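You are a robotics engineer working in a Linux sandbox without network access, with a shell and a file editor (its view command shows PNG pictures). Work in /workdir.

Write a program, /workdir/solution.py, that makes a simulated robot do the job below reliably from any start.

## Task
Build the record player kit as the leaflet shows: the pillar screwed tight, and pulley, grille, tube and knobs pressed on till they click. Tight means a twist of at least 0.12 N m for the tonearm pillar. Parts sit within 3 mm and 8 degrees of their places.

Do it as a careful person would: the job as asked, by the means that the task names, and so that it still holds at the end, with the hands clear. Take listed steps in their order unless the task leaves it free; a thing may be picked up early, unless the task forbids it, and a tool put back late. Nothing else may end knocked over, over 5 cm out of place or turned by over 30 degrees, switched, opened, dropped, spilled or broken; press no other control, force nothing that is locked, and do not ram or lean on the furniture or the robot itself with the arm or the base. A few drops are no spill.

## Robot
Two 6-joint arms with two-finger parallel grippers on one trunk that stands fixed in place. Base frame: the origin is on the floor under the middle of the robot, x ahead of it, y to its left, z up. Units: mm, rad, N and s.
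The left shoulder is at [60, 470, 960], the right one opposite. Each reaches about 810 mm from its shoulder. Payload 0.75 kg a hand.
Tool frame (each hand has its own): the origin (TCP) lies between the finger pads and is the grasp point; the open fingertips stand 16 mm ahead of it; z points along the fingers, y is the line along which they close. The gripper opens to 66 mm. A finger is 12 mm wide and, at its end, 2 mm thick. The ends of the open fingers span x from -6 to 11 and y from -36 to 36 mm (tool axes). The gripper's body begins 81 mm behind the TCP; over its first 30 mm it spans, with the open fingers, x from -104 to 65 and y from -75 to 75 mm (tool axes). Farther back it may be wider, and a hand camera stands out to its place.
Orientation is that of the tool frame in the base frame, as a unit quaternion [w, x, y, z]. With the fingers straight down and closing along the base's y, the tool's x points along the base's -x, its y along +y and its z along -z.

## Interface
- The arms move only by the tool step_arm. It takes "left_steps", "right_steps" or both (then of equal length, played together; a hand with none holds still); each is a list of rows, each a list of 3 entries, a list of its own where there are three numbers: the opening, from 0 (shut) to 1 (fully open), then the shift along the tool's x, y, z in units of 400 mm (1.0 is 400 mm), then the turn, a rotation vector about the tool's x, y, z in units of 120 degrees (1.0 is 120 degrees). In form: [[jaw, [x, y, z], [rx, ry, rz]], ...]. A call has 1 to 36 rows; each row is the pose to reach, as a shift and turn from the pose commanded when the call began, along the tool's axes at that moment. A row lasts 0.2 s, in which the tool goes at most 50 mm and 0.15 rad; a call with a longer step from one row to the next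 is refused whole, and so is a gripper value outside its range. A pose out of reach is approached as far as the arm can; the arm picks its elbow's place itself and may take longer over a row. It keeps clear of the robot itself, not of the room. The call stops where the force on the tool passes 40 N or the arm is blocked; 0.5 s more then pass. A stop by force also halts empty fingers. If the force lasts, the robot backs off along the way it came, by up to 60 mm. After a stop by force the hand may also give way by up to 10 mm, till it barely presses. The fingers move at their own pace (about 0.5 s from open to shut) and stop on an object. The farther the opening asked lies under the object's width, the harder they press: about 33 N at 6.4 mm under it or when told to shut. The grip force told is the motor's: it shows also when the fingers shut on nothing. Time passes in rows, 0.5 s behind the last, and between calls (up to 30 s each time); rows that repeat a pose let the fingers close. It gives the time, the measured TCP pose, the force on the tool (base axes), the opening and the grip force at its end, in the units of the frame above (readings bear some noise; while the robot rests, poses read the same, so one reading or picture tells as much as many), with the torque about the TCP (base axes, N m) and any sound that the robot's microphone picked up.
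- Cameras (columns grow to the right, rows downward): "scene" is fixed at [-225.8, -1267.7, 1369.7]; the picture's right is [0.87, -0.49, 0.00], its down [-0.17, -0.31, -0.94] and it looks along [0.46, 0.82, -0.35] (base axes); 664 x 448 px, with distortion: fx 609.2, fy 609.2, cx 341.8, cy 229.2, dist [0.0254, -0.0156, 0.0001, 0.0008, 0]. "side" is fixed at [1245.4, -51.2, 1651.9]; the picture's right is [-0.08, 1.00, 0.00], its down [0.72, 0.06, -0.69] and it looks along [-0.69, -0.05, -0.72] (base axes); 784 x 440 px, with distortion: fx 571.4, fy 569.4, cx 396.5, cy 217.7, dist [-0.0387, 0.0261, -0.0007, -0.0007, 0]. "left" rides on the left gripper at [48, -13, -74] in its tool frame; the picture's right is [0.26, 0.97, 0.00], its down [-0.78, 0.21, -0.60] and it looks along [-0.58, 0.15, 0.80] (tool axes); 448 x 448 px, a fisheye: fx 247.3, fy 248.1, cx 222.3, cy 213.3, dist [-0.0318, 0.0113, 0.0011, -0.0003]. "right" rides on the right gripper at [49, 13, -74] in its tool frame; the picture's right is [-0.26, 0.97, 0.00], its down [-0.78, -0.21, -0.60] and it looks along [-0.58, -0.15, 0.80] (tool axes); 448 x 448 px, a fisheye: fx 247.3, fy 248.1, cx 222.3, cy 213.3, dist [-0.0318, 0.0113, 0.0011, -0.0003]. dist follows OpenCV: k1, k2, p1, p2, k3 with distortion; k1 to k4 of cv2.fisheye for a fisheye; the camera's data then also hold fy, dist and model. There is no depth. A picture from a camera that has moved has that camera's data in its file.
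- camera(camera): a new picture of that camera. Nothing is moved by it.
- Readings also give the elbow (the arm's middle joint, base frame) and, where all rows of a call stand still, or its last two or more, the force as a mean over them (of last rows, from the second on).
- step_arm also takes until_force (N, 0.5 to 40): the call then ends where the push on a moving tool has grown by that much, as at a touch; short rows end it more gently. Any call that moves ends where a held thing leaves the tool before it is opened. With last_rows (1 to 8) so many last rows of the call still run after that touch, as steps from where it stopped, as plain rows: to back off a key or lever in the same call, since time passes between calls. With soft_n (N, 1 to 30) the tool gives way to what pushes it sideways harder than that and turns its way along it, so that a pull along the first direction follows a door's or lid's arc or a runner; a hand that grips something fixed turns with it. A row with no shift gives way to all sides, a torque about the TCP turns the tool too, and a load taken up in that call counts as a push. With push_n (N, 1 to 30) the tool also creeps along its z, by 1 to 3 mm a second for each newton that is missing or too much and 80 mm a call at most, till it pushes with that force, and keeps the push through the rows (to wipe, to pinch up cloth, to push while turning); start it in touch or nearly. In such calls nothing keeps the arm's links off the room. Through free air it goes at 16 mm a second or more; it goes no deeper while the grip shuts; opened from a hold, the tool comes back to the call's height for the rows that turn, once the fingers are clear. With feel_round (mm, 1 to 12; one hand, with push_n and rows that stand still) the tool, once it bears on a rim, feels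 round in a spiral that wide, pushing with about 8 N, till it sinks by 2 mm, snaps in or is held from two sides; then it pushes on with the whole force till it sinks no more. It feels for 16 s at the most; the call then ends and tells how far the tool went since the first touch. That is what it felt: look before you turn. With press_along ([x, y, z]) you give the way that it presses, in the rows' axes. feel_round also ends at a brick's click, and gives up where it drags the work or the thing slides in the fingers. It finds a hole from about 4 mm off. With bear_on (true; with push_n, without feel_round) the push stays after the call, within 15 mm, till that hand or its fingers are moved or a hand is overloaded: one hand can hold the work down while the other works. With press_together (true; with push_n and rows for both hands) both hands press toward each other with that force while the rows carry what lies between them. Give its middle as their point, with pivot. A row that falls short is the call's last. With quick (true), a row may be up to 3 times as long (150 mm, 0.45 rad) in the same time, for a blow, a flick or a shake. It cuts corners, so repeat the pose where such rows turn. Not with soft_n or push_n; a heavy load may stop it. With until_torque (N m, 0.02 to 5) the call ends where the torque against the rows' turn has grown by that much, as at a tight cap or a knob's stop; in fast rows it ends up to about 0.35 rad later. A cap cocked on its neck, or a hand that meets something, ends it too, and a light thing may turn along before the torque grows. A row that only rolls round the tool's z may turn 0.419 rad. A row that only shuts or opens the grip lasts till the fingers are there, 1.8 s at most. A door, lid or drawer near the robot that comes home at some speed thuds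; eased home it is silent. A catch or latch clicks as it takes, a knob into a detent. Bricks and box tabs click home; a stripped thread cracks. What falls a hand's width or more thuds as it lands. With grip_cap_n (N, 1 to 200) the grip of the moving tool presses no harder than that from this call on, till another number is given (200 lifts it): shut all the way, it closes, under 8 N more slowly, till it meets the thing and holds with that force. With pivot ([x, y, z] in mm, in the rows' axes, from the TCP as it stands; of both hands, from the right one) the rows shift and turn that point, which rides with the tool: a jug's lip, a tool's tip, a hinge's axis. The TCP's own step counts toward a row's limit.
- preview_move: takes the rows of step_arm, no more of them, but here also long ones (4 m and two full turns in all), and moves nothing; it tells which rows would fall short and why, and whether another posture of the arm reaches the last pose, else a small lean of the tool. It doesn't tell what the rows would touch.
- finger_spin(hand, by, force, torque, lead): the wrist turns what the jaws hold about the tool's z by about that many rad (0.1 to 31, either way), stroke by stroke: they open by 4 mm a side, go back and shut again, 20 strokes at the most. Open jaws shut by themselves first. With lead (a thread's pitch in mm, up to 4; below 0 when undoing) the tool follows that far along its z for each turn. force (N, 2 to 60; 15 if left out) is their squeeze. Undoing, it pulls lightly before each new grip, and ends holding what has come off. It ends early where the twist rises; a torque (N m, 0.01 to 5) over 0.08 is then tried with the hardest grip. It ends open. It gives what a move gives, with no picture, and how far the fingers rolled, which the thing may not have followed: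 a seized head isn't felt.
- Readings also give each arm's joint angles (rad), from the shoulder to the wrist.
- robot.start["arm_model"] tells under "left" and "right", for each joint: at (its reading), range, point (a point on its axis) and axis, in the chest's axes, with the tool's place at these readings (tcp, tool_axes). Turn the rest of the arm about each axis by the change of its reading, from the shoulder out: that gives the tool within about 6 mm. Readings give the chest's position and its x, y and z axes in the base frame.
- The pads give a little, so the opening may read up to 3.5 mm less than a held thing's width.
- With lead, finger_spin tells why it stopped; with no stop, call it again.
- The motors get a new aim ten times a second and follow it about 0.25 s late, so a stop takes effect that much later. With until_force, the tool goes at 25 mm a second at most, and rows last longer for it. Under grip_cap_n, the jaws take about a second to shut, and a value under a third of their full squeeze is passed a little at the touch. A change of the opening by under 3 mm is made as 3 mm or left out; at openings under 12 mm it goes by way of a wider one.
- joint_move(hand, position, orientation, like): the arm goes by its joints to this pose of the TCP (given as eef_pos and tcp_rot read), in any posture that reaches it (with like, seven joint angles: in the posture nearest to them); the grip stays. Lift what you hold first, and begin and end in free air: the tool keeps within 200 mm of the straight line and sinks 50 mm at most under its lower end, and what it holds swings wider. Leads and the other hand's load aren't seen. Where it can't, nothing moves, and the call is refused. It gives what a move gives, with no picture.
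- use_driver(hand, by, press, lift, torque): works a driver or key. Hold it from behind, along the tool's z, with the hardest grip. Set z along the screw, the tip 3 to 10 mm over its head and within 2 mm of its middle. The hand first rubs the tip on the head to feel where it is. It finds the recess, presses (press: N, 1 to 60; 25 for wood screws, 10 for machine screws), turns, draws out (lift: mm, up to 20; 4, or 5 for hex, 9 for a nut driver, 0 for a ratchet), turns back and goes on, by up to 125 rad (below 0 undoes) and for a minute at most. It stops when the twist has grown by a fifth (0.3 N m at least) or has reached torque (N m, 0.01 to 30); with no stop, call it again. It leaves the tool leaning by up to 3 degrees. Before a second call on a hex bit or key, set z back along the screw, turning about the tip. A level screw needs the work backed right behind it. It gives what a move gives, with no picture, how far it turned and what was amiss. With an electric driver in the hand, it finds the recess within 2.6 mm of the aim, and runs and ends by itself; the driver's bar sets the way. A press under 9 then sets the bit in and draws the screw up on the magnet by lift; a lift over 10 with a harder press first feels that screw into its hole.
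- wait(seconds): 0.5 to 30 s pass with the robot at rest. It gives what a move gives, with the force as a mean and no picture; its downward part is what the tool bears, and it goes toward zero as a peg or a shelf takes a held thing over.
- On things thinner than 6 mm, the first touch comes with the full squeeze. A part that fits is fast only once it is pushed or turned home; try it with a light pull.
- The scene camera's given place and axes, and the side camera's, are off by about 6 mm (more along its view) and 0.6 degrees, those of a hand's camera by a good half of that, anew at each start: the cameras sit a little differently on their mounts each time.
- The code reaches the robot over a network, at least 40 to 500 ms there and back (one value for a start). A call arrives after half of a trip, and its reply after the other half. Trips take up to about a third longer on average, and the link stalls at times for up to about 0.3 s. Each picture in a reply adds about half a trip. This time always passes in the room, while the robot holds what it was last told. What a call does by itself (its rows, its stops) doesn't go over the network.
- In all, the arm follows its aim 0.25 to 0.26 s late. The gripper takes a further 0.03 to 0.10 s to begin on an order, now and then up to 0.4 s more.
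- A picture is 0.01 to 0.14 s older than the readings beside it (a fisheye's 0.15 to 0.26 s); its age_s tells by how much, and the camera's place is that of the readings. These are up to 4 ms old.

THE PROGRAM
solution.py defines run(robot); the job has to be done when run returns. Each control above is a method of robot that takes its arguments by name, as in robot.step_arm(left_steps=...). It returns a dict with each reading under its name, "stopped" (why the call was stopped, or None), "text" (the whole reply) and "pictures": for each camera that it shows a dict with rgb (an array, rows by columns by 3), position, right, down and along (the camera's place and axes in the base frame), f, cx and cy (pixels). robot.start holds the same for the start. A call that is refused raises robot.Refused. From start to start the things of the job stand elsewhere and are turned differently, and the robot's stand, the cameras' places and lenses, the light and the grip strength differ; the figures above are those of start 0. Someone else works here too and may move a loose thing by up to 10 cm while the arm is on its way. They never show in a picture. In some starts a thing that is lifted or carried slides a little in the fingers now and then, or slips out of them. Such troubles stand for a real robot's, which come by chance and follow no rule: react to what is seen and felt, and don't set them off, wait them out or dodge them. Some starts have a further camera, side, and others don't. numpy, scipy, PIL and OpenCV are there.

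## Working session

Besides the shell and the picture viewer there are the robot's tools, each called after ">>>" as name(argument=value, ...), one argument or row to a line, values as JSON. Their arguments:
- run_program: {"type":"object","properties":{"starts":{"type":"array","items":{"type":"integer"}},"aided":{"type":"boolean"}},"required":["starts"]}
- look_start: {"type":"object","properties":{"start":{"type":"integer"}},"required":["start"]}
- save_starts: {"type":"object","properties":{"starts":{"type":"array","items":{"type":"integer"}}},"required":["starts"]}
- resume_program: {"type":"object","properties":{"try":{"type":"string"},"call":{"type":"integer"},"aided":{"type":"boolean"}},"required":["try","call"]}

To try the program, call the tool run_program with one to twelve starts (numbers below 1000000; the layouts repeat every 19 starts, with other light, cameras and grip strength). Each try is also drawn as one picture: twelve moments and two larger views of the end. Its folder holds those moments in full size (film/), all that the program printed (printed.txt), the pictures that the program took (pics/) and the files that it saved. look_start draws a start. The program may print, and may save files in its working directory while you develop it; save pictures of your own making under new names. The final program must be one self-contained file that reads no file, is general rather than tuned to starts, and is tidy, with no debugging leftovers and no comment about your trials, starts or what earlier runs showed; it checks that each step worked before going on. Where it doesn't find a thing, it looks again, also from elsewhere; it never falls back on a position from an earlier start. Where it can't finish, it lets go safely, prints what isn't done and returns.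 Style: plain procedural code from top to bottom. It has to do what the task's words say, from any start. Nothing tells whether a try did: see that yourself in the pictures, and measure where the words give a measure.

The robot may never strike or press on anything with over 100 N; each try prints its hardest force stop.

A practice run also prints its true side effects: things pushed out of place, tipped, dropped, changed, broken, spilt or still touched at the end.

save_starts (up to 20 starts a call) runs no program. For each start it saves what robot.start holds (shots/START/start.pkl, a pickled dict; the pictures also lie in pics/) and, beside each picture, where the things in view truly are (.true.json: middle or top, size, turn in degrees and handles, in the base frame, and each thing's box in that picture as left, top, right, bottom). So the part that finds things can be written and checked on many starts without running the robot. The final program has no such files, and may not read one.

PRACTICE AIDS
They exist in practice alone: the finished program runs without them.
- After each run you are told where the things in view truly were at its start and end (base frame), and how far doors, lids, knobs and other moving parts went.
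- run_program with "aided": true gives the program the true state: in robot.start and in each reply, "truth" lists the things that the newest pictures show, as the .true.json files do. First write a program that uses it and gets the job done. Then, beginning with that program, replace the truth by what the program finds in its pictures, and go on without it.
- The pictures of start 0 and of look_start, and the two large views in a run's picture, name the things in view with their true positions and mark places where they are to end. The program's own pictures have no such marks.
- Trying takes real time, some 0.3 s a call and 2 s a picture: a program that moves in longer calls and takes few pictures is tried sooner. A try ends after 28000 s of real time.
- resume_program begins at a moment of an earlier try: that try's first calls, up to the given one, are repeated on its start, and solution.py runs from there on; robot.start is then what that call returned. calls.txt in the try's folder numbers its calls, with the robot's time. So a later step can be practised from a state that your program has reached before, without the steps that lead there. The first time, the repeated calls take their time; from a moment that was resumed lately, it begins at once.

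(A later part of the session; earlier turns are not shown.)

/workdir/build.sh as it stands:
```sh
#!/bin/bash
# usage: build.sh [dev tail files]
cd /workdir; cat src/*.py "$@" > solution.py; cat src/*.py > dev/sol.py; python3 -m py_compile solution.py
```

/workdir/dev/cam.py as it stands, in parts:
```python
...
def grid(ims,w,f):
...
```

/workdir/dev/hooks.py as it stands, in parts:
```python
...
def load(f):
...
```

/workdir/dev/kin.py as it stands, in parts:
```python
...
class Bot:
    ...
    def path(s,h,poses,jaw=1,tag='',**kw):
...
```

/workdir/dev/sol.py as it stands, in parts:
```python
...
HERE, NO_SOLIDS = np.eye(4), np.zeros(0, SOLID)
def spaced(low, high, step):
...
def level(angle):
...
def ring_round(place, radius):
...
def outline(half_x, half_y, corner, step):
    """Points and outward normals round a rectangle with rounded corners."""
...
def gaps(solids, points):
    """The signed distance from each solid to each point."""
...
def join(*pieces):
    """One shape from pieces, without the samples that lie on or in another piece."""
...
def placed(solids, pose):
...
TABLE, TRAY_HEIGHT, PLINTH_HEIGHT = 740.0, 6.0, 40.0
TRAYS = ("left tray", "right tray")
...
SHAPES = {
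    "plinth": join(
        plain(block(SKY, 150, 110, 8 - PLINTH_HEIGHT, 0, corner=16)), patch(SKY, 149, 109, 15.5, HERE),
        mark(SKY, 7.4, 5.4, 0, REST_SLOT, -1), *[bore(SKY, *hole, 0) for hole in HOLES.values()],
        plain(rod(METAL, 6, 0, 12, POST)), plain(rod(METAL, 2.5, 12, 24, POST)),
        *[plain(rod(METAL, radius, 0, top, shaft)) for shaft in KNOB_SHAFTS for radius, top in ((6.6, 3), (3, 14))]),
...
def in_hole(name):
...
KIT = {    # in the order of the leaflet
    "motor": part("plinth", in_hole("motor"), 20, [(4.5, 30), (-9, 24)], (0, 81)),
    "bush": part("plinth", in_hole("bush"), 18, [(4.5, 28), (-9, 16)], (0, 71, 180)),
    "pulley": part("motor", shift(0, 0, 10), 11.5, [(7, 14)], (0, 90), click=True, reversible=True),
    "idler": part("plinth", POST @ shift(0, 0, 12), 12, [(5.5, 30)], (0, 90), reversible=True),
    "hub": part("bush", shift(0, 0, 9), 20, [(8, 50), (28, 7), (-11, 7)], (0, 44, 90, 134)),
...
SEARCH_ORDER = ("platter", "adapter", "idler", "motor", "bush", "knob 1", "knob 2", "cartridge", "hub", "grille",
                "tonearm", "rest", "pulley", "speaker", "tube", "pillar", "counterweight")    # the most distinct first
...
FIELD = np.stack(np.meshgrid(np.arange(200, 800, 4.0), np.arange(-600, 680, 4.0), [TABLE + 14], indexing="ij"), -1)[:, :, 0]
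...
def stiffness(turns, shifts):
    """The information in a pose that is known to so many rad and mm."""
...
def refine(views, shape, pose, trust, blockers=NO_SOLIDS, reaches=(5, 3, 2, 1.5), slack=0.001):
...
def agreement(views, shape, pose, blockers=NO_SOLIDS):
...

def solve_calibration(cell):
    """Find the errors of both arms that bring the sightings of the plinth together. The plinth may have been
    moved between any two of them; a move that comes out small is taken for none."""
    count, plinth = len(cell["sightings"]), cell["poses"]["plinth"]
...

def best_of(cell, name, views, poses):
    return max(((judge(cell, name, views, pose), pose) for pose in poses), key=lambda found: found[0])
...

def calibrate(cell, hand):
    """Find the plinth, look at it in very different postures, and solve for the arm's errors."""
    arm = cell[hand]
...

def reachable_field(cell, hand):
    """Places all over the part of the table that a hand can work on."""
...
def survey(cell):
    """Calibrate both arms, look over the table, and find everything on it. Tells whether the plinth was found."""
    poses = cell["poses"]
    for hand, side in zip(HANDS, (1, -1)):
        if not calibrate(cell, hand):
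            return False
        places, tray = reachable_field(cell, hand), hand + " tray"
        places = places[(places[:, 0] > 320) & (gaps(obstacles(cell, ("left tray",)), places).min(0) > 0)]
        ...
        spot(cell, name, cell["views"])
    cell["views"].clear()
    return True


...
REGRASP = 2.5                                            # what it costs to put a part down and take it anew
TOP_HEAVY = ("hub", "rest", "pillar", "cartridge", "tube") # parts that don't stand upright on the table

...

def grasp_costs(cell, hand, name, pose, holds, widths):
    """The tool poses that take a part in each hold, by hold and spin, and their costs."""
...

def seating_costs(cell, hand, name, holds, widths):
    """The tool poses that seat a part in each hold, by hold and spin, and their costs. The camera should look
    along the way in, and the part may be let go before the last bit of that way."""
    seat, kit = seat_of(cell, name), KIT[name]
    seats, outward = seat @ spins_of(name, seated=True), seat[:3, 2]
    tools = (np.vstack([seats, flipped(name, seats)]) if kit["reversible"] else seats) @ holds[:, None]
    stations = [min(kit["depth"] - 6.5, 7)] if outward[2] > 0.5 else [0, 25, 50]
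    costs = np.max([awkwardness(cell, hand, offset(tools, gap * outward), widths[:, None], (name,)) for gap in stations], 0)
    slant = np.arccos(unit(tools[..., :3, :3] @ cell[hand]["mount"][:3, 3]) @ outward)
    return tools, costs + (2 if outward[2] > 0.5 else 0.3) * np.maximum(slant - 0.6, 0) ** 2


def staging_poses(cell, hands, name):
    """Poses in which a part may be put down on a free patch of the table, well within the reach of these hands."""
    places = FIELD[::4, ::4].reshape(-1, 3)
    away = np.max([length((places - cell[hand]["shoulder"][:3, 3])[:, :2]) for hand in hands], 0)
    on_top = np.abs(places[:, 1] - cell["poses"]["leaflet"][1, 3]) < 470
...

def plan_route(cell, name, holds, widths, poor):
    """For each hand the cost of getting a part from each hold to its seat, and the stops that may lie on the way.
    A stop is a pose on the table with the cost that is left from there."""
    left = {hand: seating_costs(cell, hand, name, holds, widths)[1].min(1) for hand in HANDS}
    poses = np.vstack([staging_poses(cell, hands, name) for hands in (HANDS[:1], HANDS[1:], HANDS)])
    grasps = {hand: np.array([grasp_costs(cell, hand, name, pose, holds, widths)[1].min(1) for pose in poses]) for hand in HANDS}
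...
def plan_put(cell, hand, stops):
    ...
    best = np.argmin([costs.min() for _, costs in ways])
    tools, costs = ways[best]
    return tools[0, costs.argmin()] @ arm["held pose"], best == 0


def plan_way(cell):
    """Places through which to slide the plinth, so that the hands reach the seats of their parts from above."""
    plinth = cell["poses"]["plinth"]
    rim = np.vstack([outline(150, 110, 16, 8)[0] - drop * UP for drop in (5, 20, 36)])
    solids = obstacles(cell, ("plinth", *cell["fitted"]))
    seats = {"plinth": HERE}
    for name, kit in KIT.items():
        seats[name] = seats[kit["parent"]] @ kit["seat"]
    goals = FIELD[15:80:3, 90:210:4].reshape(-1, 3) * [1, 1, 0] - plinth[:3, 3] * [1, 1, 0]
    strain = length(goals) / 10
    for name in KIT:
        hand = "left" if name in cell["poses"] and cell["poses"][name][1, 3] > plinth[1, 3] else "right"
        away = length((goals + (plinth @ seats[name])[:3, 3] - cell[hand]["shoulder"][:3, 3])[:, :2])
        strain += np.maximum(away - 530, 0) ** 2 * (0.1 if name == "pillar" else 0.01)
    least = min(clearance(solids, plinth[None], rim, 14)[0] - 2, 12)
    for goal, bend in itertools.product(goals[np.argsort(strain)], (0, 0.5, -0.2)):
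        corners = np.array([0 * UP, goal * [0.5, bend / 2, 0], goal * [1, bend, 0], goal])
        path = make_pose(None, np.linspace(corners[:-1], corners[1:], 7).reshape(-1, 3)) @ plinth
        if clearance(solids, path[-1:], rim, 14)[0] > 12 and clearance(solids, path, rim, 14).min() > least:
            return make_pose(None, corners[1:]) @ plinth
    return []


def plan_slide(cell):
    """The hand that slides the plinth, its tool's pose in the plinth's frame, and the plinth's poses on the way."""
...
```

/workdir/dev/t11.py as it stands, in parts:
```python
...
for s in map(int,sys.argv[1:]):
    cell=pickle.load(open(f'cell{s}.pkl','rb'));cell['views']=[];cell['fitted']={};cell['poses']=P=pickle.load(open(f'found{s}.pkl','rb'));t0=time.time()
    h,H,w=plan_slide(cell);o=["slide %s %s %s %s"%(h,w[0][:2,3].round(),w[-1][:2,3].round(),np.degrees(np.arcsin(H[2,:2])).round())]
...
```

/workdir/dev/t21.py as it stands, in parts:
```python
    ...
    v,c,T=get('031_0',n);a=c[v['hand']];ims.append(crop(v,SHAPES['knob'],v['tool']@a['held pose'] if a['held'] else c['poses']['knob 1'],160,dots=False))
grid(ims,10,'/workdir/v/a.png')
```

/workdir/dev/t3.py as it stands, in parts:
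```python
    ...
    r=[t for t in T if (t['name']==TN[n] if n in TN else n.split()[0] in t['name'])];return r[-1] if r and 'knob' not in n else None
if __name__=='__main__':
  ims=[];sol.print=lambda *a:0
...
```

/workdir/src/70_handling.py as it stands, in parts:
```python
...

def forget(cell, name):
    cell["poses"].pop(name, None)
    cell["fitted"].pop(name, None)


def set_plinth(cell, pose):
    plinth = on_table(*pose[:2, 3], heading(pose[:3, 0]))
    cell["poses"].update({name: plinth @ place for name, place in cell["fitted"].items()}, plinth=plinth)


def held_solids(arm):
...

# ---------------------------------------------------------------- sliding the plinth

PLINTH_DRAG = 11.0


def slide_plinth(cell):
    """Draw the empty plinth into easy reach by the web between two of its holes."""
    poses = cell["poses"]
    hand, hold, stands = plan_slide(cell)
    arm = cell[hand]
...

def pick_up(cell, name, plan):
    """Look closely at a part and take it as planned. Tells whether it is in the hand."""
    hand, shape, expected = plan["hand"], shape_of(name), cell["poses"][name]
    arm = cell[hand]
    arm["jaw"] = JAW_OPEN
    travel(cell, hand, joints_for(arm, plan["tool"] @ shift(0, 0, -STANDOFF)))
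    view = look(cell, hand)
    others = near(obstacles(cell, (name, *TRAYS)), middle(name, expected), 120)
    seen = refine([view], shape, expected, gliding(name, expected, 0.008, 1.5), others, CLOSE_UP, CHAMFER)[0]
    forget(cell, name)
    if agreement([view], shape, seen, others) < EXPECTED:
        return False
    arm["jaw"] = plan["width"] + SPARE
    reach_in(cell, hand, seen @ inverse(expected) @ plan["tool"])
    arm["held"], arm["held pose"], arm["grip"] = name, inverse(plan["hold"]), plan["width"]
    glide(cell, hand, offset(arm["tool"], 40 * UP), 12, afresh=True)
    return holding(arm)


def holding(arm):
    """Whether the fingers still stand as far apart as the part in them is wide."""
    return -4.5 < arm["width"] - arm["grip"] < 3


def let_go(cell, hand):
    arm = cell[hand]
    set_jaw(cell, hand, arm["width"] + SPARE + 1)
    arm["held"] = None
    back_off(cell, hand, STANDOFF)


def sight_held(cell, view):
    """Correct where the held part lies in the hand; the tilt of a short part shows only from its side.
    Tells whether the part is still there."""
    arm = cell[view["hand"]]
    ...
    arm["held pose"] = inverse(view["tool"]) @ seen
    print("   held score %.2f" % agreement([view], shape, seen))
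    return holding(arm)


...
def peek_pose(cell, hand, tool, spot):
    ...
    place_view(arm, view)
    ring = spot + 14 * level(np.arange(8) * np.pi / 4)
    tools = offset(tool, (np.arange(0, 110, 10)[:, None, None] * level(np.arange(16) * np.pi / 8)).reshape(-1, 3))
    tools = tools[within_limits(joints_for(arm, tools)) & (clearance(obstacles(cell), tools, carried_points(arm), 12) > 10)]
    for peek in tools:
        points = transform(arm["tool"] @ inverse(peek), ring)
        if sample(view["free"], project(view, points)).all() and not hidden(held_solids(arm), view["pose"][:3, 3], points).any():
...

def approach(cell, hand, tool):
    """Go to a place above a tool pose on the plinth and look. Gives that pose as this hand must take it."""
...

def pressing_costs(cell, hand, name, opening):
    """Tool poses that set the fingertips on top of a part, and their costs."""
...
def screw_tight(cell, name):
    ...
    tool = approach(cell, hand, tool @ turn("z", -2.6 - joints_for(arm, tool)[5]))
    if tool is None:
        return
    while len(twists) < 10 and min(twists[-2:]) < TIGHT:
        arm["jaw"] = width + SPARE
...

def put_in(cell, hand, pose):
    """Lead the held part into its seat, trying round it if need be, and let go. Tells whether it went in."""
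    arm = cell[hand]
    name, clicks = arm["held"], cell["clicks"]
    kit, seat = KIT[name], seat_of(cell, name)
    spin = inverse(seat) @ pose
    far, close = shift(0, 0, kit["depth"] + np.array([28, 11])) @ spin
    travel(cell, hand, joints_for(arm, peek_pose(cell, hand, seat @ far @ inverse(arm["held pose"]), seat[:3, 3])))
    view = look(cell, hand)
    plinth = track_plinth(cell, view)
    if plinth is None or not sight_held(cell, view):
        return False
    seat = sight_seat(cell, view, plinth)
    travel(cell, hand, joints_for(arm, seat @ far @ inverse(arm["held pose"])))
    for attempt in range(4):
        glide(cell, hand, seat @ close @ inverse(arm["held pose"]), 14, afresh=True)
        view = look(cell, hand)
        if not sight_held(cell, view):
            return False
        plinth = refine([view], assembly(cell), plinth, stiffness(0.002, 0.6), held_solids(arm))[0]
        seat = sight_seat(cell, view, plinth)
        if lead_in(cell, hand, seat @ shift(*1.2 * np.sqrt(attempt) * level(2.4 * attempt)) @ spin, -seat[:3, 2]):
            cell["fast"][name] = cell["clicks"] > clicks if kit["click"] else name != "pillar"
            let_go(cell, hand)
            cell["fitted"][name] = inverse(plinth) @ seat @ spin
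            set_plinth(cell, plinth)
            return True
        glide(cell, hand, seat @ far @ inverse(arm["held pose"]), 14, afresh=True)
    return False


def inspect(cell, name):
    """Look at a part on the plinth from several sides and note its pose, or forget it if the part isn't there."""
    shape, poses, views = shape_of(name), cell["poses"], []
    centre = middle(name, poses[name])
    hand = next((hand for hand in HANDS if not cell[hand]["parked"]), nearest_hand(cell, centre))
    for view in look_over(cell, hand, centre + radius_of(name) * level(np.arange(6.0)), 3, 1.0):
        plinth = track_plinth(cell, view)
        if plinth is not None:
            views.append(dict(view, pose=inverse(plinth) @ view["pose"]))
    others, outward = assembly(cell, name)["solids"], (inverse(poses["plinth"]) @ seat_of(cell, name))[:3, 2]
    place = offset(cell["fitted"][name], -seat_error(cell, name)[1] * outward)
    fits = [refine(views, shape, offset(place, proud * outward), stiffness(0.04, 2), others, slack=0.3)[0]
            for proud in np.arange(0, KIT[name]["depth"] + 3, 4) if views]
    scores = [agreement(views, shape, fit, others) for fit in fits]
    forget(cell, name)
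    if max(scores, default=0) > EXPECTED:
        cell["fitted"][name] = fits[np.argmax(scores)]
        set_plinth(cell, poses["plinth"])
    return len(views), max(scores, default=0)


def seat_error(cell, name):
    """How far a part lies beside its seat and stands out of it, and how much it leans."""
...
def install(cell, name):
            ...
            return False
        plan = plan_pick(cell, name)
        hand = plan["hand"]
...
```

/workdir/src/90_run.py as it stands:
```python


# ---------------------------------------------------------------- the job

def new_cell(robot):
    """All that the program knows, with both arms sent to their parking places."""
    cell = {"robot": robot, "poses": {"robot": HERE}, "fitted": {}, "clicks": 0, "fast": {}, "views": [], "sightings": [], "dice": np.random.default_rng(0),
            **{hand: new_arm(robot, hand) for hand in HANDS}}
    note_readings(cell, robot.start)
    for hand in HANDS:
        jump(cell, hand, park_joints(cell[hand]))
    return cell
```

```bash
cd /workdir/dev && cat > top.py <<'EOF'
# top-down map of known poses: top.py L ... | path.pkl
from dv import *
def topdown(P,title='',k=0.62):
    im=np.full((int(700*k),int(1300*k),3),255,np.uint8)
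    px=lambda p:(np.c_[650-p[:,1],850-p[:,0]]*k).astype(np.int32)
    for n,p in P.items():
        for s in placed(shape_of(n)['solids'],p):
            o=outline(*s['half'][:2],s['corner'],3)[0];pts=transform(s['frame'],np.vstack([o+s['half'][2]*UP,o-s['half'][2]*UP]))
            cv2.polylines(im,[cv2.convexHull(px(pts))],True,(0,0,200) if n in KIT else (120,120,120),1,cv2.LINE_AA)
        if n in KIT: cv2.putText(im,n[:3],tuple(int(v) for v in px(middle(n,p)[None])[0]+[5,-5]),0,.33,(160,0,0),1)
    for y in(470,-470):
        for r in(598,738): cv2.circle(im,tuple(int(v) for v in px(np.array([[60,y]]))[0]),int(r*k),(0,190,0),1)
    cv2.putText(im,title,(3,14),0,.5,(0,0,0),1);return im
if __name__=='__main__':
    grid([topdown(pickle.load(open(f'found{s}.pkl','rb')) if s.isdigit() else pickle.load(open(s,'rb'))['poses'],s[-24:]) for s in sys.argv[1:]],min(2,len(sys.argv)-1),'/workdir/v/a.png')
EOF
rm -f ../v/a.png; python3 top.py 8 9 13 16 17 18
```

```text
(no output)
```

View /workdir/v/a.png

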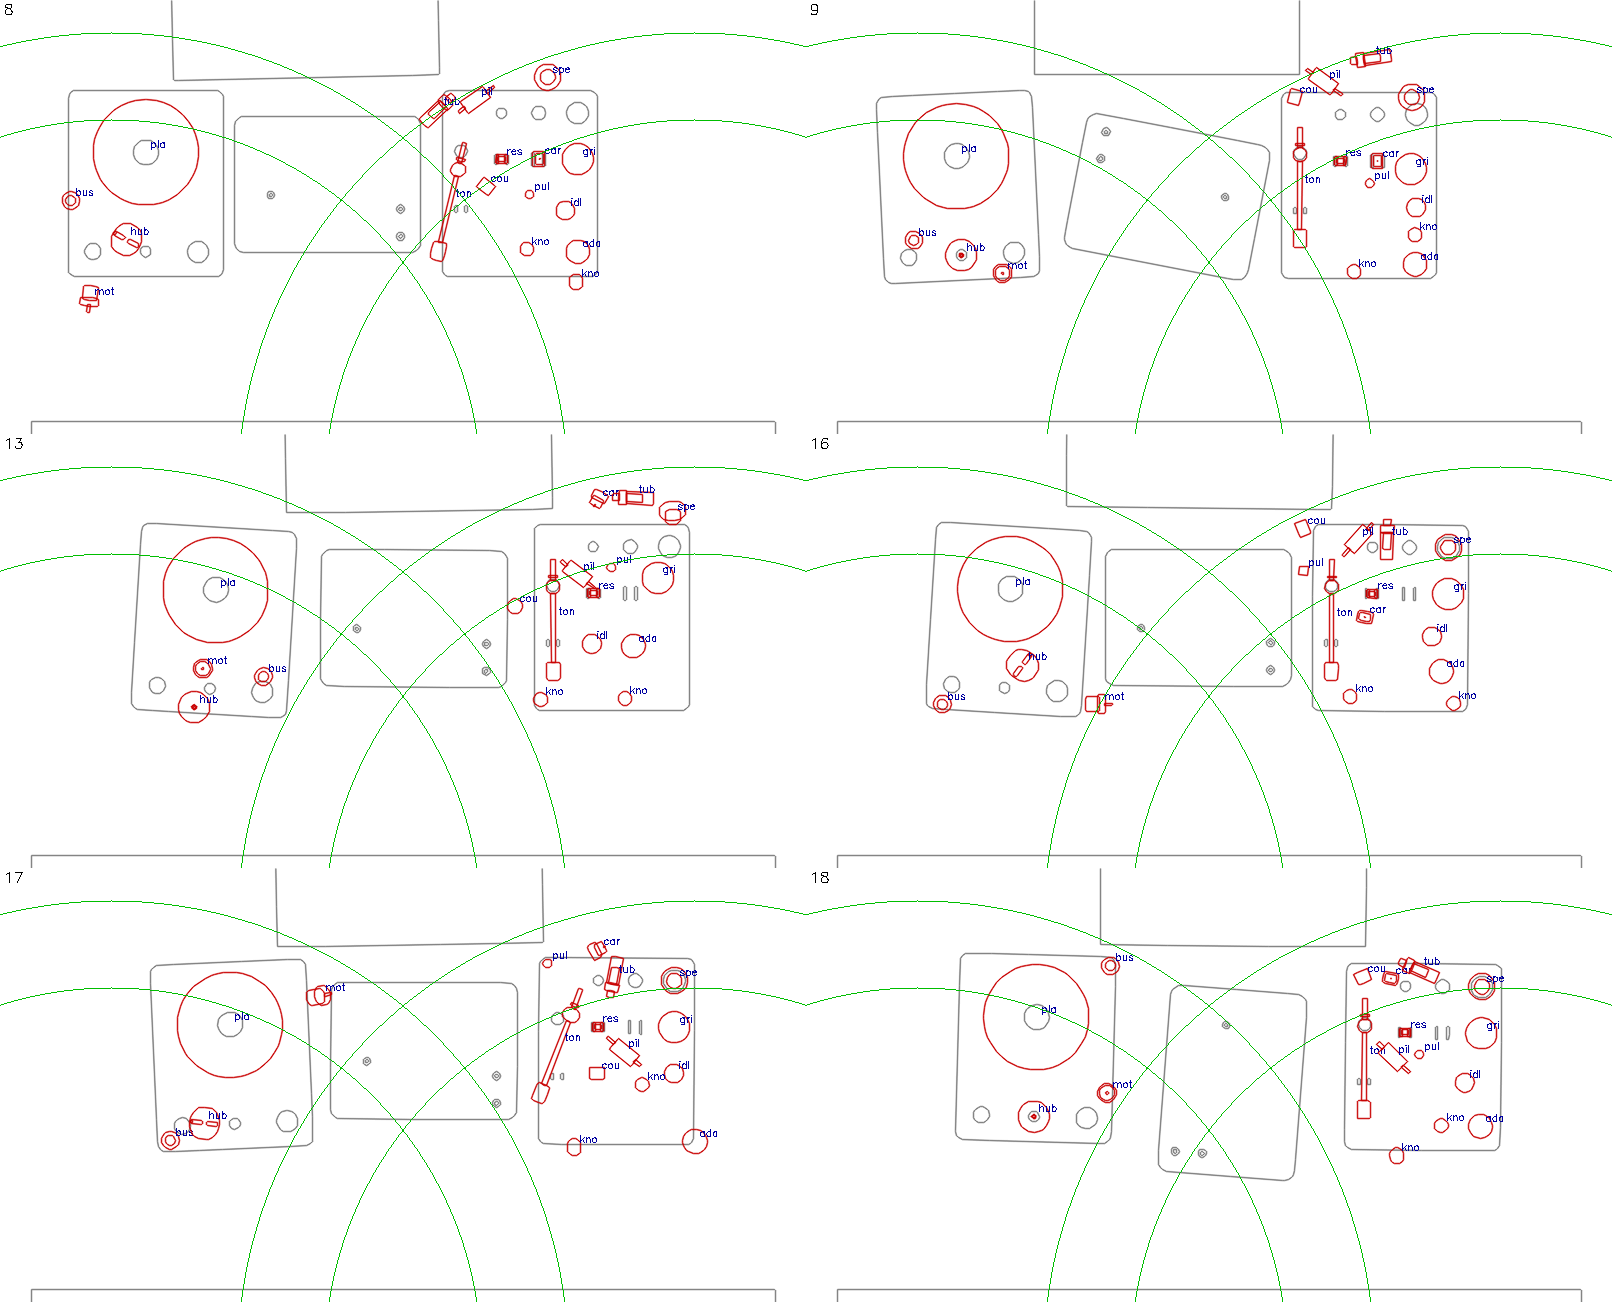

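```bash
cd /workdir && cat > /tmp/e.py <<'EOF'
import sys;sys.path.insert(0,'/workdir')
from ed import *
fn('grasp_costs','''
def skewed_width(width, skew):
    """How wide a part is for fingers that meet it askew."""
    return np.minimum(width / np.cos(skew) + 14 * abs(np.tan(skew)), JAW_OPEN - SPARE)


def grasp_costs(cell, hand, name, pose, holds, widths, skew=0.0):
    """The tool poses that take a part in each hold, by hold and spin, and their costs."""
    pinches = levelled(name, pose) @ spins_of(name) @ holds[:, None] @ shift(*PINCH)
    tools = make_pose((turn("z", skew) @ pinches)[..., :3, :3], pinches[..., :3, 3]) @ shift(*-PINCH)
    return tools, awkwardness(cell, hand, tools, skewed_width(widths, skew)[:, None], (name,))
''')
fn('seating_costs','''
def seating_costs(cell, hand, name, holds, widths):
    """The tool poses that seat a part in each hold, by hold and spin, and their costs. The camera should look
    along the way in, and the part may be let go before the last bit of that way."""
    seat, kit = seat_of(cell, name), KIT[name]
    seats, outward = seat @ spins_of(name, seated=True), seat[:3, 2]
    tools = (np.vstack([seats, flipped(name, seats)]) if kit["reversible"] else seats) @ holds[:, None]
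    stations = [min(kit["depth"] - 6.5, 7)] if outward[2] > 0.5 else [0, 25, 50]
    costs = np.max([awkwardness(cell, hand, offset(tools, gap * outward), widths[:, None], (name,)) for gap in stations], 0)
    slant = np.arccos(unit(tools[..., :3, :3] @ cell[hand]["mount"][:3, 3]) @ outward)
    if name == "cartridge":    # the other hand needs room to hold the tonearm down
        hub = cell["poses"]["tonearm"][:3, 3]
        toward_helper = unit((cell[OTHER[hand]]["shoulder"][:3, 3] - hub) * [1, 1, 0])
        costs += np.maximum(((tools @ shift(-20, 0, -110))[..., :3, 3] - hub) @ toward_helper - 30, 0) ** 2 / 1500
    return tools, costs + (2 if outward[2] > 0.5 else 0.3) * np.maximum(slant - 0.6, 0) ** 2
''')
fn('staging_poses','''
def free_place(cell, hands, name):
    """A place on a free patch of the table, well within the reach of these hands."""
    places = FIELD[::4, ::4].reshape(-1, 3)
    places = places[over_table(cell, places, 130)]
    away = np.max([length((places - cell[hand]["shoulder"][:3, 3])[:, :2]) for hand in hands], 0)
    room = np.minimum(gaps(obstacles(cell, (name,)), places).min(0), 110)
    return places[(room - np.abs(away - 430) / 4 - np.maximum(away - 660, 0)).argmax()]


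def staging_poses(cell, hands, name):
    """Poses in which a part may be put down for these hands."""
    tilts = [tilt for tilt in KIT[name]["tilts"] if tilt > 0 or name not in TOP_HEAVY]
    poses = [turn("z", yaw) @ turn("y", tilt) for tilt in tilts
             for yaw in spaced(0, 2 * np.pi, 0.8 if np.sin(tilt) > 0.1 or not KIT[name]["round"] else 7)]
    return set_down(name, np.array(poses), free_place(cell, hands, name), TABLE)
''')
fn('plan_pick','''
def best_grasp(cell, name, holds, widths, onward):
    """The best way to take a part from where it lies, given each hand's costs from each hold onward. A part
    that allows no proper grasp is met askew, so that it turns as the fingers shut."""
    for skews in ((0,), (-0.35, 0.35, -0.7, 0.7, -1, 1)):
        ways = list(itertools.product(HANDS, skews))
        tools, costs = map(np.array, zip(*[grasp_costs(cell, hand, name, cell["poses"][name], holds, widths, skew) for hand, skew in ways]))
        costs += np.array([onward[hand] + 2 * abs(skew) for hand, skew in ways])[..., None]
        way, hold, spin = np.unravel_index(costs.argmin(), costs.shape)
        if np.isfinite(costs.min()):
            break
    hand, skew = ways[way]
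    return {"hand": hand, "tool": tools[way, hold, spin], "hold": holds[hold], "width": widths[hold],
            "span": skewed_width(widths[hold], skew), "cost": costs.min(), "stops": []}


def plan_pick(cell, name):
    """The best way to take a part so that it gets to its seat, straight away or by way of stops."""
    holds, widths, poor = holds_of(name)
    left = {hand: seating_costs(cell, hand, name, holds, widths)[1].min(1) for hand in HANDS}
    plan = best_grasp(cell, name, holds, widths, {hand: poor + left[hand] for hand in HANDS})
    if plan["cost"] > REGRASP + 1 or plan["span"] > plan["width"]:
        left, stops = plan_route(cell, name, holds, widths, poor, left)
        plan = dict(best_grasp(cell, name, holds, widths, {hand: poor + left[hand] for hand in HANDS}), stops=stops)
    return plan
''')
rep('60','''def plan_route(cell, name, holds, widths, poor):
    """For each hand the cost of getting a part from each hold to its seat, and the stops that may lie on the way.
    A stop is a pose on the table with the cost that is left from there."""
    left = {hand: seating_costs(cell, hand, name, holds, widths)[1].min(1) for hand in HANDS}
''','''def plan_route(cell, name, holds, widths, poor, left):
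    """For each hand the cost that is left from each hold to the seat if stops may lie on the way, and these stops.
    A stop is a pose on the table with the cost that is left from there."""
''')
rep('60','''    tools, costs = ways[best]
''','''    tools, costs = ways[best]
    if np.isinf(costs.min()):
        raise Setback(f"the {name} can't reach its seat as it is held")
''')
fn('plan_way','''
def plan_way(cell):
    """Poses through which to slide the plinth so that the hands reach the seats from above, and the parts in that way."""
    poses, plinth = cell["poses"], cell["poses"]["plinth"]
    rim = np.vstack([outline(150, 110, 16, 8)[0] - drop * UP for drop in (5, 20, 36)])
    seats = {"plinth": plinth}
    for name, kit in KIT.items():
        seats[name] = seats[kit["parent"]] @ kit["seat"]
    needs = [(name, nearest_hand(cell, poses.get(name, seats[name])[:3, 3]), 530, 0.01) for name in KIT]
    needs += [("pillar", hand, 620, 0.05) for hand in HANDS] + [("pillar", nearest_hand(cell, seats["pillar"][:3, 3]), 550, 0.2)]
    goals = (FIELD[15:80:3, 90:210:4].reshape(-1, 3) - plinth[:3, 3]) * [1, 1, 0]
    strain = length(goals) / 10 + sum(weight * np.maximum(length((goals + (seats[name] - cell[hand]["shoulder"])[:3, 3])[:, :2]) - easy, 0) ** 2
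                                      for name, hand, easy, weight in needs)
    solids = obstacles(cell, ("plinth", *KIT))
    least = min(clearance(solids, plinth[None], rim, 14)[0] - 2, 12)
    for goal, bend in itertools.product(goals[np.argsort(strain)], (0, 0.5, -0.2)):
        corners = np.array([0 * UP, goal * [0.5, bend / 2, 0], goal * [1, bend, 0], goal])
        path = offset(plinth, np.vstack([corners[:1]] + [np.linspace(start, end, int(np.ceil(length(end - start) / 30)) + 1)[1:]
                                                         for start, end in zip(corners, corners[1:])]))
        if clearance(solids, path[-1:], rim, 14)[0] > 12 and clearance(solids, path, rim, 14).min() > least:
            rooms = {name: clearance(placed(shape_of(name)["solids"], poses[name]), path, rim, 14) for name in KIT if name in poses}
            return path, [name for name, room in rooms.items() if room.min() < min(room[0] - 2, 8)]
    return plinth[None], []
''')
fn('plan_slide','''
def plan_slide(cell, stands):
    """The hand that slides the plinth, its tool's pose in the plinth's frame, and as many of the plinth's poses as it reaches."""
    motor, bush = in_hole("motor")[:3, 3], in_hole("bush")[:3, 3]
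    leans, spins, rolls = np.reshape(np.meshgrid(np.arange(-0.9, 0.91, 0.1), [0, np.pi], np.arange(-0.3, 0.31, 0.06)), (3, -1))
    holds = tool_pose(0.47 * motor + 0.53 * bush - 4 * UP, heading(bush - motor) + np.pi / 2, leans, spins, rolls) @ shift(*-PINCH)
    costs = np.array([awkwardness(cell, hand, stands[:, None] @ holds, np.array([44]), ("plinth",)) for hand in HANDS])
    costs = np.maximum.accumulate(costs, 1) + 10 * rolls ** 2 - 0.25 * np.arange(len(stands))[:, None]
    if np.isinf(costs.min()):
        raise Setback("the plinth's holes are out of reach")
    side, last, hold = np.unravel_index(costs.argmin(), costs.shape)
    return HANDS[side], holds[hold], stands[:last + 1]
''')
rep('60','''TOP_HEAVY = ("hub", "rest", "pillar", "cartridge", "tube") # parts''','''TOP_HEAVY = ("hub", "rest", "pillar", "cartridge", "tube")    # parts''')

# ---- handling
fn('forget','''
def forget(cell, name):
    """Drop what is known of a part and of those that sit on it."""
    if name in cell["poses"]:
        cell["last seen"][name] = middle(name, cell["poses"].pop(name))
    cell["fitted"].pop(name, None)
    cell["done"].discard(name)
    for other in [other for other in cell["fitted"] if KIT[other]["parent"] == name]:
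        forget(cell, other)
''')
fn('slide_plinth','''
def slide_plinth(cell, stands):
    """Draw the empty plinth through these poses by the web between two of its holes."""
    hand, hold, stands = plan_slide(cell, stands)
    arm, poses = cell[hand], cell["poses"]
    tool = approach(cell, hand, poses["plinth"] @ hold)
    arm["jaw"] = 53
    reach_in(cell, hand, tool)
    hold = inverse(poses["plinth"]) @ arm["tool"]
    for start, end in zip(stands, stands[1:]):
        push = PLINTH_DRAG * unit(end[:3, 3] - start[:3, 3]) + 2 * UP
        if length(push - arm["push"]) > 2:
            set_push(cell, hand, push)
        if arm["width"] < 28 or not glide(cell, hand, end @ hold, 15):
            break
        set_plinth(cell, arm["tool"] @ inverse(hold))
    set_push(cell, hand, 0 * UP)
    set_jaw(cell, hand, 53)
    back_off(cell, hand, 70)
    locate_plinth(cell, hand)
''')
rep('70','''

# ---------------------------------------------------------------- sliding the plinth
''','''

def locate_plinth(cell, hand):
    """Look for the plinth, from elsewhere if it doesn't show from where the hand is."""
    view = look(cell, hand)
    for _ in range(4):
        if track_plinth(cell, view) is not None:
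            return
        view = look_over(cell, hand, ring_round(cell["poses"]["plinth"][:3, 3], 150), 1, level(cell["dice"].uniform(0, 7, 1)) + 2 * UP)[0]
    raise Setback("the plinth doesn't show")


def approach(cell, hand, tool):
    """Go to a place above a tool pose on the plinth and look. Gives that pose as this hand must take it."""
    arm, hold = cell[hand], inverse(cell["poses"]["plinth"]) @ tool
    arm["jaw"] = JAW_OPEN
    travel(cell, hand, joints_for(arm, offset(tool, STANDOFF * UP)))
    plinth = track_plinth(cell, look(cell, hand))
    if plinth is None or length((plinth @ hold - tool)[:3, 3]) > 15:
        raise Setback("the plinth is not where it was")
    return plinth @ hold


# ---------------------------------------------------------------- sliding the plinth
''')
s=open('/workdir/src/70_handling.py').read();i=s.rindex('def approach(');j=s.index('def pressing_costs(');open('/workdir/src/70_handling.py','w').write(s[:i]+s[j:])
fn('pick_up','''
def pick_up(cell, name, plan):
    """Look closely at a part and take it as planned."""
    hand, shape, expected = plan["hand"], shape_of(name), cell["poses"][name]
    arm = cell[hand]
    if np.isinf(plan["cost"]):
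        forget(cell, name)
        raise Setback(f"the {name} can't be taken as it lies")
    arm["jaw"] = JAW_OPEN
    travel(cell, hand, joints_for(arm, plan["tool"] @ shift(0, 0, -STANDOFF)))
    view = look(cell, hand)
    others = near(obstacles(cell, (name, *TRAYS)), middle(name, expected), 120)
    seen = refine([view], shape, expected, gliding(name, expected, 0.008, 1.5), others, CLOSE_UP, CHAMFER)[0]
    forget(cell, name)
    if agreement([view], shape, seen, others) < EXPECTED:
        raise Setback(f"the {name} is not where it was")
    arm["jaw"] = plan["span"] + SPARE
    reach_in(cell, hand, seen @ inverse(expected) @ plan["tool"])
    if not plan["width"] - 4.5 < arm["width"] < plan["span"] + 3:
        let_go(cell, hand)
        raise Setback(f"the fingers missed the {name}")
    arm["held"], arm["held pose"], arm["grip"] = name, inverse(plan["hold"]), plan["width"]
    cell["searches"][name] = cell["pressed"][name] = 0
    glide(cell, hand, offset(arm["tool"], 40 * UP), 12, afresh=True)
''')
fn('holding','')
fn('let_go','''
def let_go(cell, hand):
    arm = cell[hand]
    arm["held"] = None
    set_jaw(cell, hand, arm["width"] + SPARE + 1)
    back_off(cell, hand, STANDOFF)
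''')
rep('70','''the tilt of a short part shows only from its side.
    Tells whether the part is still there."""''','''the tilt of a short part shows only from its side."""''')
rep('70','''    print("   held score %.2f" % agreement([view], shape, seen))
    return holding(arm)
''','')
rep('70','''    ring = spot + 14 * level(np.arange(8) * np.pi / 4)
''','')
rep('70','inverse(peek), ring)','inverse(peek), ring_round(spot, 14))')
rep('70','''    if tool is None:
        return
''','')
fn('put_in','''
def put_in(cell, hand, pose):
    """Lead the held part into its seat, trying round it if need be, and let go."""
    arm = cell[hand]
    name, clicks = arm["held"], cell["clicks"]
    kit, seat = KIT[name], seat_of(cell, name)
    spin = inverse(seat) @ pose
    far, close = shift(0, 0, kit["depth"] + np.array([28, 11])) @ spin
    travel(cell, hand, joints_for(arm, peek_pose(cell, hand, seat @ far @ inverse(arm["held pose"]), seat[:3, 3])))
    view = look(cell, hand)
    plinth = track_plinth(cell, view)
    if plinth is None or length((seat_of(cell, name) - seat)[:3, 3]) > 15:
        raise Setback("the plinth is not where it was")
    sight_held(cell, view)
    seat = sight_seat(cell, view, plinth)
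    travel(cell, hand, joints_for(arm, seat @ far @ inverse(arm["held pose"])))
    for attempt in range(4):
        glide(cell, hand, seat @ close @ inverse(arm["held pose"]), 14, afresh=True)
        view = look(cell, hand)
        sight_held(cell, view)
        plinth = refine([view], assembly(cell), plinth, stiffness(0.002, 0.6), held_solids(arm))[0]
        seat = sight_seat(cell, view, plinth)
        if lead_in(cell, hand, seat @ shift(*1.2 * np.sqrt(attempt) * level(2.4 * attempt)) @ spin, -seat[:3, 2]):
            cell["fast"][name] = cell["clicks"] > clicks
            let_go(cell, hand)
            cell["fitted"][name] = inverse(plinth) @ seat @ spin
            set_plinth(cell, plinth)
            return
        glide(cell, hand, seat @ far @ inverse(arm["held pose"]), 14, afresh=True)
    raise Setback(f"the {name} doesn't go in")
''')
fn('inspect','''
def inspect(cell, name):
    """Look at a part on the plinth from several sides and note its pose, or forget it if the part isn't there."""
    shape, poses, views = shape_of(name), cell["poses"], []
    centre = middle(name, poses[name])
    for view in look_over(cell, active_hand(cell, centre), ring_round(centre, radius_of(name)), 3, ring_round(UP, 1)):
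        plinth = track_plinth(cell, view)
        if plinth is not None:
            views.append(dict(view, pose=inverse(plinth) @ view["pose"]))
    if not views:
        raise Setback("the plinth is not where it was")
    others, outward = assembly(cell, name)["solids"], (inverse(poses["plinth"]) @ seat_of(cell, name))[:3, 2]
    place = offset(cell["fitted"][name], -seat_error(cell, name)[1] * outward)
    fits = [refine(views, shape, offset(place, proud * outward), stiffness(0.04, 2), others, slack=0.3)[0]
            for proud in np.arange(0, KIT[name]["depth"] + 3, 4)]
    scores = [agreement(views, shape, fit, others) for fit in fits]
    cell["fitted"][name] = fits[np.argmax(scores)]
    set_plinth(cell, poses["plinth"])
    cell["unchecked"].discard(name)
    if max(scores) < EXPECTED:
        forget(cell, name)
''')
fn('install','')
rep('50','''def reachable_field(''','''def active_hand(cell, place):
    """The hand that is at work, or else the one nearer to a place."""
    return next((hand for hand in HANDS if not cell[hand]["parked"]), nearest_hand(cell, place))


def reachable_field(''')
rep('50','''    else:
        return False
''','''    else:
        raise Setback("the plinth doesn't show")
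''')
rep('50','''    solve_calibration(cell)
    return True
''','''    solve_calibration(cell)
''')
rep('50','''        if not calibrate(cell, hand):
            return False
''','''        calibrate(cell, hand)
''')
rep('50','''    cell["views"].clear()
    return True
''','''    cell["views"].clear()
''')
rep('50',' Tells whether the plinth was found.','')
open('/workdir/src/90_run.py','w').write('''

# ---------------------------------------------------------------- the job

STEPS = ("survey", "plinth", *KIT)
EXPOSED = {"idler", "hub", "platter", "adapter", "rest", "tonearm", "counterweight", "cartridge"}    # parts that a knock may unseat
PATIENCE = 24    # how many actions a step may take


def new_cell(robot):
    """All that the program knows."""
    cell = {
        "robot": robot, "dice": np.random.default_rng(0), "clicks": 0,
        "views": [], "sightings": [],    # of the survey
        "poses": {"robot": HERE},        # of the things whose places are known
        "last seen": {},                 # places of the other parts
        "fitted": {},                    # poses of the parts on the plinth, in its frame
        "unchecked": set(),              # those of them that need a look
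        "fast": {},                      # whether a part has clicked or is tight
        "done": set(), "searches": Counter(), "pressed": Counter(),
        **{hand: new_arm(robot, hand) for hand in HANDS}}
    note_readings(cell, robot.start)
    return cell


def seek(cell, name):
    """Look for a part round the place where it was last seen, farther afield each time. Whatever else has moved there is found anew."""
    poses, last = cell["poses"], cell["last seen"].get(name)
    cell["searches"][name] += 1
    if cell["searches"][name] == 1 and last is not None and KIT[name]["parent"] in cell["done"]:
        if length((last - middle(name, seat_of(cell, name)))[:2]) < 30 + radius_of(name) / 2:
            cell["fitted"][name] = inverse(poses["plinth"]) @ seat_of(cell, name)
            set_plinth(cell, poses["plinth"])
            inspect(cell, name)
            if name in poses:
                return
    views, radius = [], 130 * cell["searches"][name] ** 2
    for hand in HANDS:
        places = np.array([place for place in reachable_field(cell, hand) if nearest_hand(cell, place) == hand
                           and (last is None or length((place - last)[:2]) < radius)])
        if len(places) > 5:
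            views += look_over(cell, hand, places, 2 + len(places) // 35)
    for view in best_views(views, poses["plinth"][:3, 3], 130, 1):
        track_plinth(cell, view)
    for tray in TRAYS:
        showing = best_views(views, poses[tray][:3, 3], 120, 4)
        if showing:
            moved_tray = find_furniture(cell, tray, showing, poses[tray][:3, 3])
            if agreement(showing, SHAPES[tray], moved_tray) > 1.3 * agreement(showing, SHAPES[tray], poses[tray]):
                poses[tray] = moved_tray
    for other in KIT.keys() & poses.keys() - cell["fitted"].keys():
        showing = best_views(views, middle(other, poses[other]), radius_of(other), 3)
        if len(showing) == 3 and not still_there(cell, other, showing):
            forget(cell, other)
    for other in SEARCH_ORDER:
        if other not in poses:
            spot(cell, other, views)


def draw_plinth_near(cell):
    """Take the next action that brings the plinth into easy reach."""
    stands, in_the_way = plan_way(cell)
    lost = [name for name in KIT if name not in cell["poses"] and cell["searches"][name] < 2]
    if lost:
        seek(cell, lost[0])
    elif length((stands[-1] - stands[0])[:3, 3]) < 40 or cell["pressed"]["plinth"] > 4:
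        cell["done"].add("plinth")
    elif in_the_way:
        holds, widths, poor = holds_of(in_the_way[0])
        plan = best_grasp(cell, in_the_way[0], holds, widths, dict.fromkeys(HANDS, poor))
        pick_up(cell, in_the_way[0], plan)
        put_aside(dict(cell, poses={**cell["poses"], "plinth 1": stands[len(stands) // 2], "plinth 2": stands[-1]}), plan["hand"])
    else:
        cell["pressed"]["plinth"] += 1
        slide_plinth(cell, stands)


def carry(cell, name):
    """Take a part to its seat, or to the next stop on the way there."""
    plan = plan_pick(cell, name)
    hand = plan["hand"]
    pick_up(cell, name, plan)
    pose, final = plan_put(cell, hand, plan["stops"])
    if not final:
        put_down(cell, hand, pose)
    elif name == "cartridge":
        hold_down(cell, hand, pose @ inverse(cell[hand]["held pose"]))
        put_in(cell, hand, pose)
        press(cell, name)
    else:
        put_in(cell, hand, pose)


def install(cell, name):
    """Take the next action toward a part's sitting home in its seat."""
    kit, pressed = KIT[name], cell["pressed"][name]
    aside, proud, lean = seat_error(cell, name) if name in cell["fitted"] else (np.inf,) * 3
    fast = cell["fast"].get(name) if kit["click"] or name == "pillar" else True
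    if name not in cell["poses"]:
        seek(cell, name)
    elif fast and np.hypot(aside, proud) < (2.8 if pressed else 2) and lean < 0.1:
        cell["done"].add(name)
        if kit["round"]:
            cell["fitted"][name] = inverse(cell["poses"]["plinth"]) @ seat_of(cell, name)
            set_plinth(cell, cell["poses"]["plinth"])
        if name == STEPS[-1]:
            cell["unchecked"] |= EXPOSED
    elif pressed < 2 and name != "counterweight" and aside < 6 and proud < kit["depth"] - 1.5 and lean < 0.3:
        cell["unchecked"].add(name)
        cell["pressed"][name] += 1
        (screw_tight if name == "pillar" else press)(cell, name)
    else:
        cell["unchecked"].add(name)
        carry(cell, name)


def empty_hands(cell):
    """Take both hands off the work, and lay aside what they still hold."""
    ease_off(cell)
    for hand in HANDS:
        arm = cell[hand]
        if arm["held"] and arm["width"] > 2.5:
            put_aside(cell, hand)
        elif arm["held"]:
            let_go(cell, hand)


def build(cell):
    """Work through the steps, one action at a time. After a setback the work so far is checked and, if need be, done again."""
    actions, shaken = Counter(), False
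    while max(actions.values(), default=0) < PATIENCE:
        covered = {"idler", "hub"} if "platter" in cell["fitted"] else set()
        unchecked = [name for name in KIT if name in cell["fitted"] and name in cell["unchecked"] - covered]
        step = next((step for step in STEPS if step not in cell["done"]), None)
        if not step and not unchecked:
            return
        try:
            empty_hands(cell)
            if shaken and step != "survey":
                locate_plinth(cell, active_hand(cell, cell["poses"]["plinth"][:3, 3]))
                shaken = False
            elif unchecked:
                cell["done"].discard(unchecked[0])
                inspect(cell, unchecked[0])
            else:
                actions[step] += 1
                if step == "survey":
                    survey(cell)
                    cell["done"].add(step)
                elif step == "plinth":
                    draw_plinth_near(cell)
                else:
                    install(cell, step)
        except (Setback, cell["robot"].Refused) as trouble:
            print("Setback:", trouble)
            actions[step] += 1
            shaken = True
            if any(cell[hand]["held"] and floor_at(cell, cell[hand]["tool"][:3, 3]) > TABLE + TRAY_HEIGHT for hand in HANDS):
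                cell["unchecked"] |= EXPOSED


def run(robot):
    cell = new_cell(robot)
    try:
        for hand in HANDS:
            jump(cell, hand, park_joints(cell[hand]))
        build(cell)
        empty_hands(cell)
    except (Setback, robot.Refused) as trouble:
        print("Stopped:", trouble)
    for hand in HANDS:
        park(cell, hand)
    left = [name for name in KIT if name not in cell["done"]]
    print("Not done: " + ", ".join(left) if left else "The record player is built.")
''')
rep('45','''def best_of(''','''def still_there(cell, name, views):
    """Whether the views show a loose part about where it was."""
    pose, shape = cell["poses"][name], shape_of(name)
    others = near(obstacles(cell, (name,)), middle(name, pose), 150)
    return agreement(views, shape, refine(views, shape, pose, stiffness(0.02, 1.5), others)[0], others) > EXPECTED


def best_of(''')
EOF
python3 /tmp/e.py && ./build.sh && cd dev && cat > t11.py <<'EOF'
# plan all picks offline
from dv import *
for s in map(int,sys.argv[1:]):
    cell=pickle.load(open(f'cell{s}.pkl','rb'));cell['views']=[];cell['fitted']={};cell['poses']=P=pickle.load(open(f'found{s}.pkl','rb'));t0=time.time();o=[]
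    for k in range(4):
        w,inway=plan_way(cell)
        if length((w[-1]-w[0])[:3,3])<40: break
        h,H,w=plan_slide(cell,w);o+=["slide %s %s %s %s %s"%(h[0],w[0][:2,3].round(),w[-1][:2,3].round(),np.degrees(np.arcsin(H[2,:2])).round(),inway or '')]
        P['plinth']=w[-1]
    for n in KIT:
        if n in P:
            p=plan_pick(cell,n);d=min(length((middle(n,P[n])-cell[h]['shoulder'][:3,3])[:2]) for h in HANDS)
            if np.isinf(p['cost']): o.append('%s NONE(d%.0f t%.0f)'%(n.upper(),d,np.degrees(np.arccos(P[n][2,2]))))
            elif p['cost']>3 and (n not in('tube','pillar') or p['cost']>6.5): o.append('%s %.1f p%.0f%s'%(n,p['cost'],np.degrees(np.arccos(-p['hold'][2,2])),' SKEW%d'%p['span'] if p['span']>p['width'] else ''))
        else: o.append(n+'?')
        P[n]=seat_of(cell,n)
    o.append('hub %s'%[int(length((P['pillar']-cell[h]['shoulder'])[:2,3])) for h in HANDS])
    print(s,'%.0fs'%(time.time()-t0),'; '.join(o),flush=True)
EOF
export OMP_NUM_THREADS=1; (python3 t11.py 0 1 2 3 4 5 6 7 8 9 > /tmp/a.txt 2>&1 & python3 t11.py 10 11 12 13 14 15 16 17 18 > /tmp/b.txt 2>&1; wait); cat /tmp/a.txt /tmp/b.txt
```

```text
0 16s slide l [552.  71.] [296.  48.] [6. 0.] ; counterweight 4.5 p38; speaker 4.1 p90; hub [562, 550]
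1 8s slide r [486. -53.] [296. -32.] [-17.   3.] ; tube 6.6 p97; hub [632, 482]
2 12s slide l [514.  24.] [344. -48.] [-6. -0.] ; hub [563, 591]
3 9s slide l [551. -30.] [308. -32.] [11. 10.] ['counterweight']; bush 7.9 p120; pillar 7.0 p97; hub [638, 488]
4 9s slide l [485.   5.] [356. -16.] [-23.   0.] ; bush 8.0 p120; tube 7.8 p128; hub [612, 459]
5 8s slide l [547.  63.] [296.  48.] [6. 0.] ; pulley 6.0 p30; hub [562, 549]
6 10s slide l [484. -28.] [356. -16.] [-40.   3.] ; motor 3.7 p60; pulley 6.4 p112; tube 7.7 p75; hub [578, 466]
7 22s slide l [475. -37.] [344. -16.] [-29.   0.] ; hub 4.3 p113; cartridge 13.0 p120; hub [601, 452]
8 12s slide l [553. 121.] [296.  96.] [6. 0.] ; pillar 11.9 p128 SKEW57; TUBE NONE(d740 t102); hub [522, 591]
9 21s slide r [532.  67.] [320.  64.] [-23.  -0.] ; pillar 6.9 p60; TONEARM NONE(d585 t0); counterweight 3.1 p68; tube 8.2 p90; speaker 3.6 p23; grille 4.9 p23; knob 1 4.2 p22; knob 2 3.8 p23; hub [399, 635]
10 17s slide r [456. -20.] [356. -48.] [-0.  0.] ; bush 7.2 p120; hub [559, 598]
11 10s slide l [554.  76.] [296.  48.] [6. 0.] ; hub [562, 551]
12 8s slide l [555.  16.] [296. -16.] [6. 3.] ; hub [617, 497]
13 11s slide l [552. -18.] [296. -32.] [ 6. 10.] ; cartridge 13.1 p120 SKEW30; tube 6.5 p83; speaker 3.7 p83; hub [631, 484]
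14 9s slide l [551. -25.] [296. -32.] [ 6. 10.] ; hub [631, 486]
15 10s slide l [552.  18.] [296.   0.] [6. 3.] ; motor 3.0 p60; pulley 5.4 p38; hub [603, 510]
16 9s slide l [554.  17.] [296.   0.] [6. 3.] ['motor']; pulley 6.2 p83; counterweight 5.1 p105; hub [603, 510]
17 15s slide l [555. -34.] [296. -32.] [-17. -10.] ; motor 4.1 p83; cartridge 8.3 p22 SKEW43; tube 6.7 p105; hub [631, 484]
18 9s slide l [503. -38.] [344. -38.] [-40.  10.] ; tube 6.6 p45; hub [608, 436]
```

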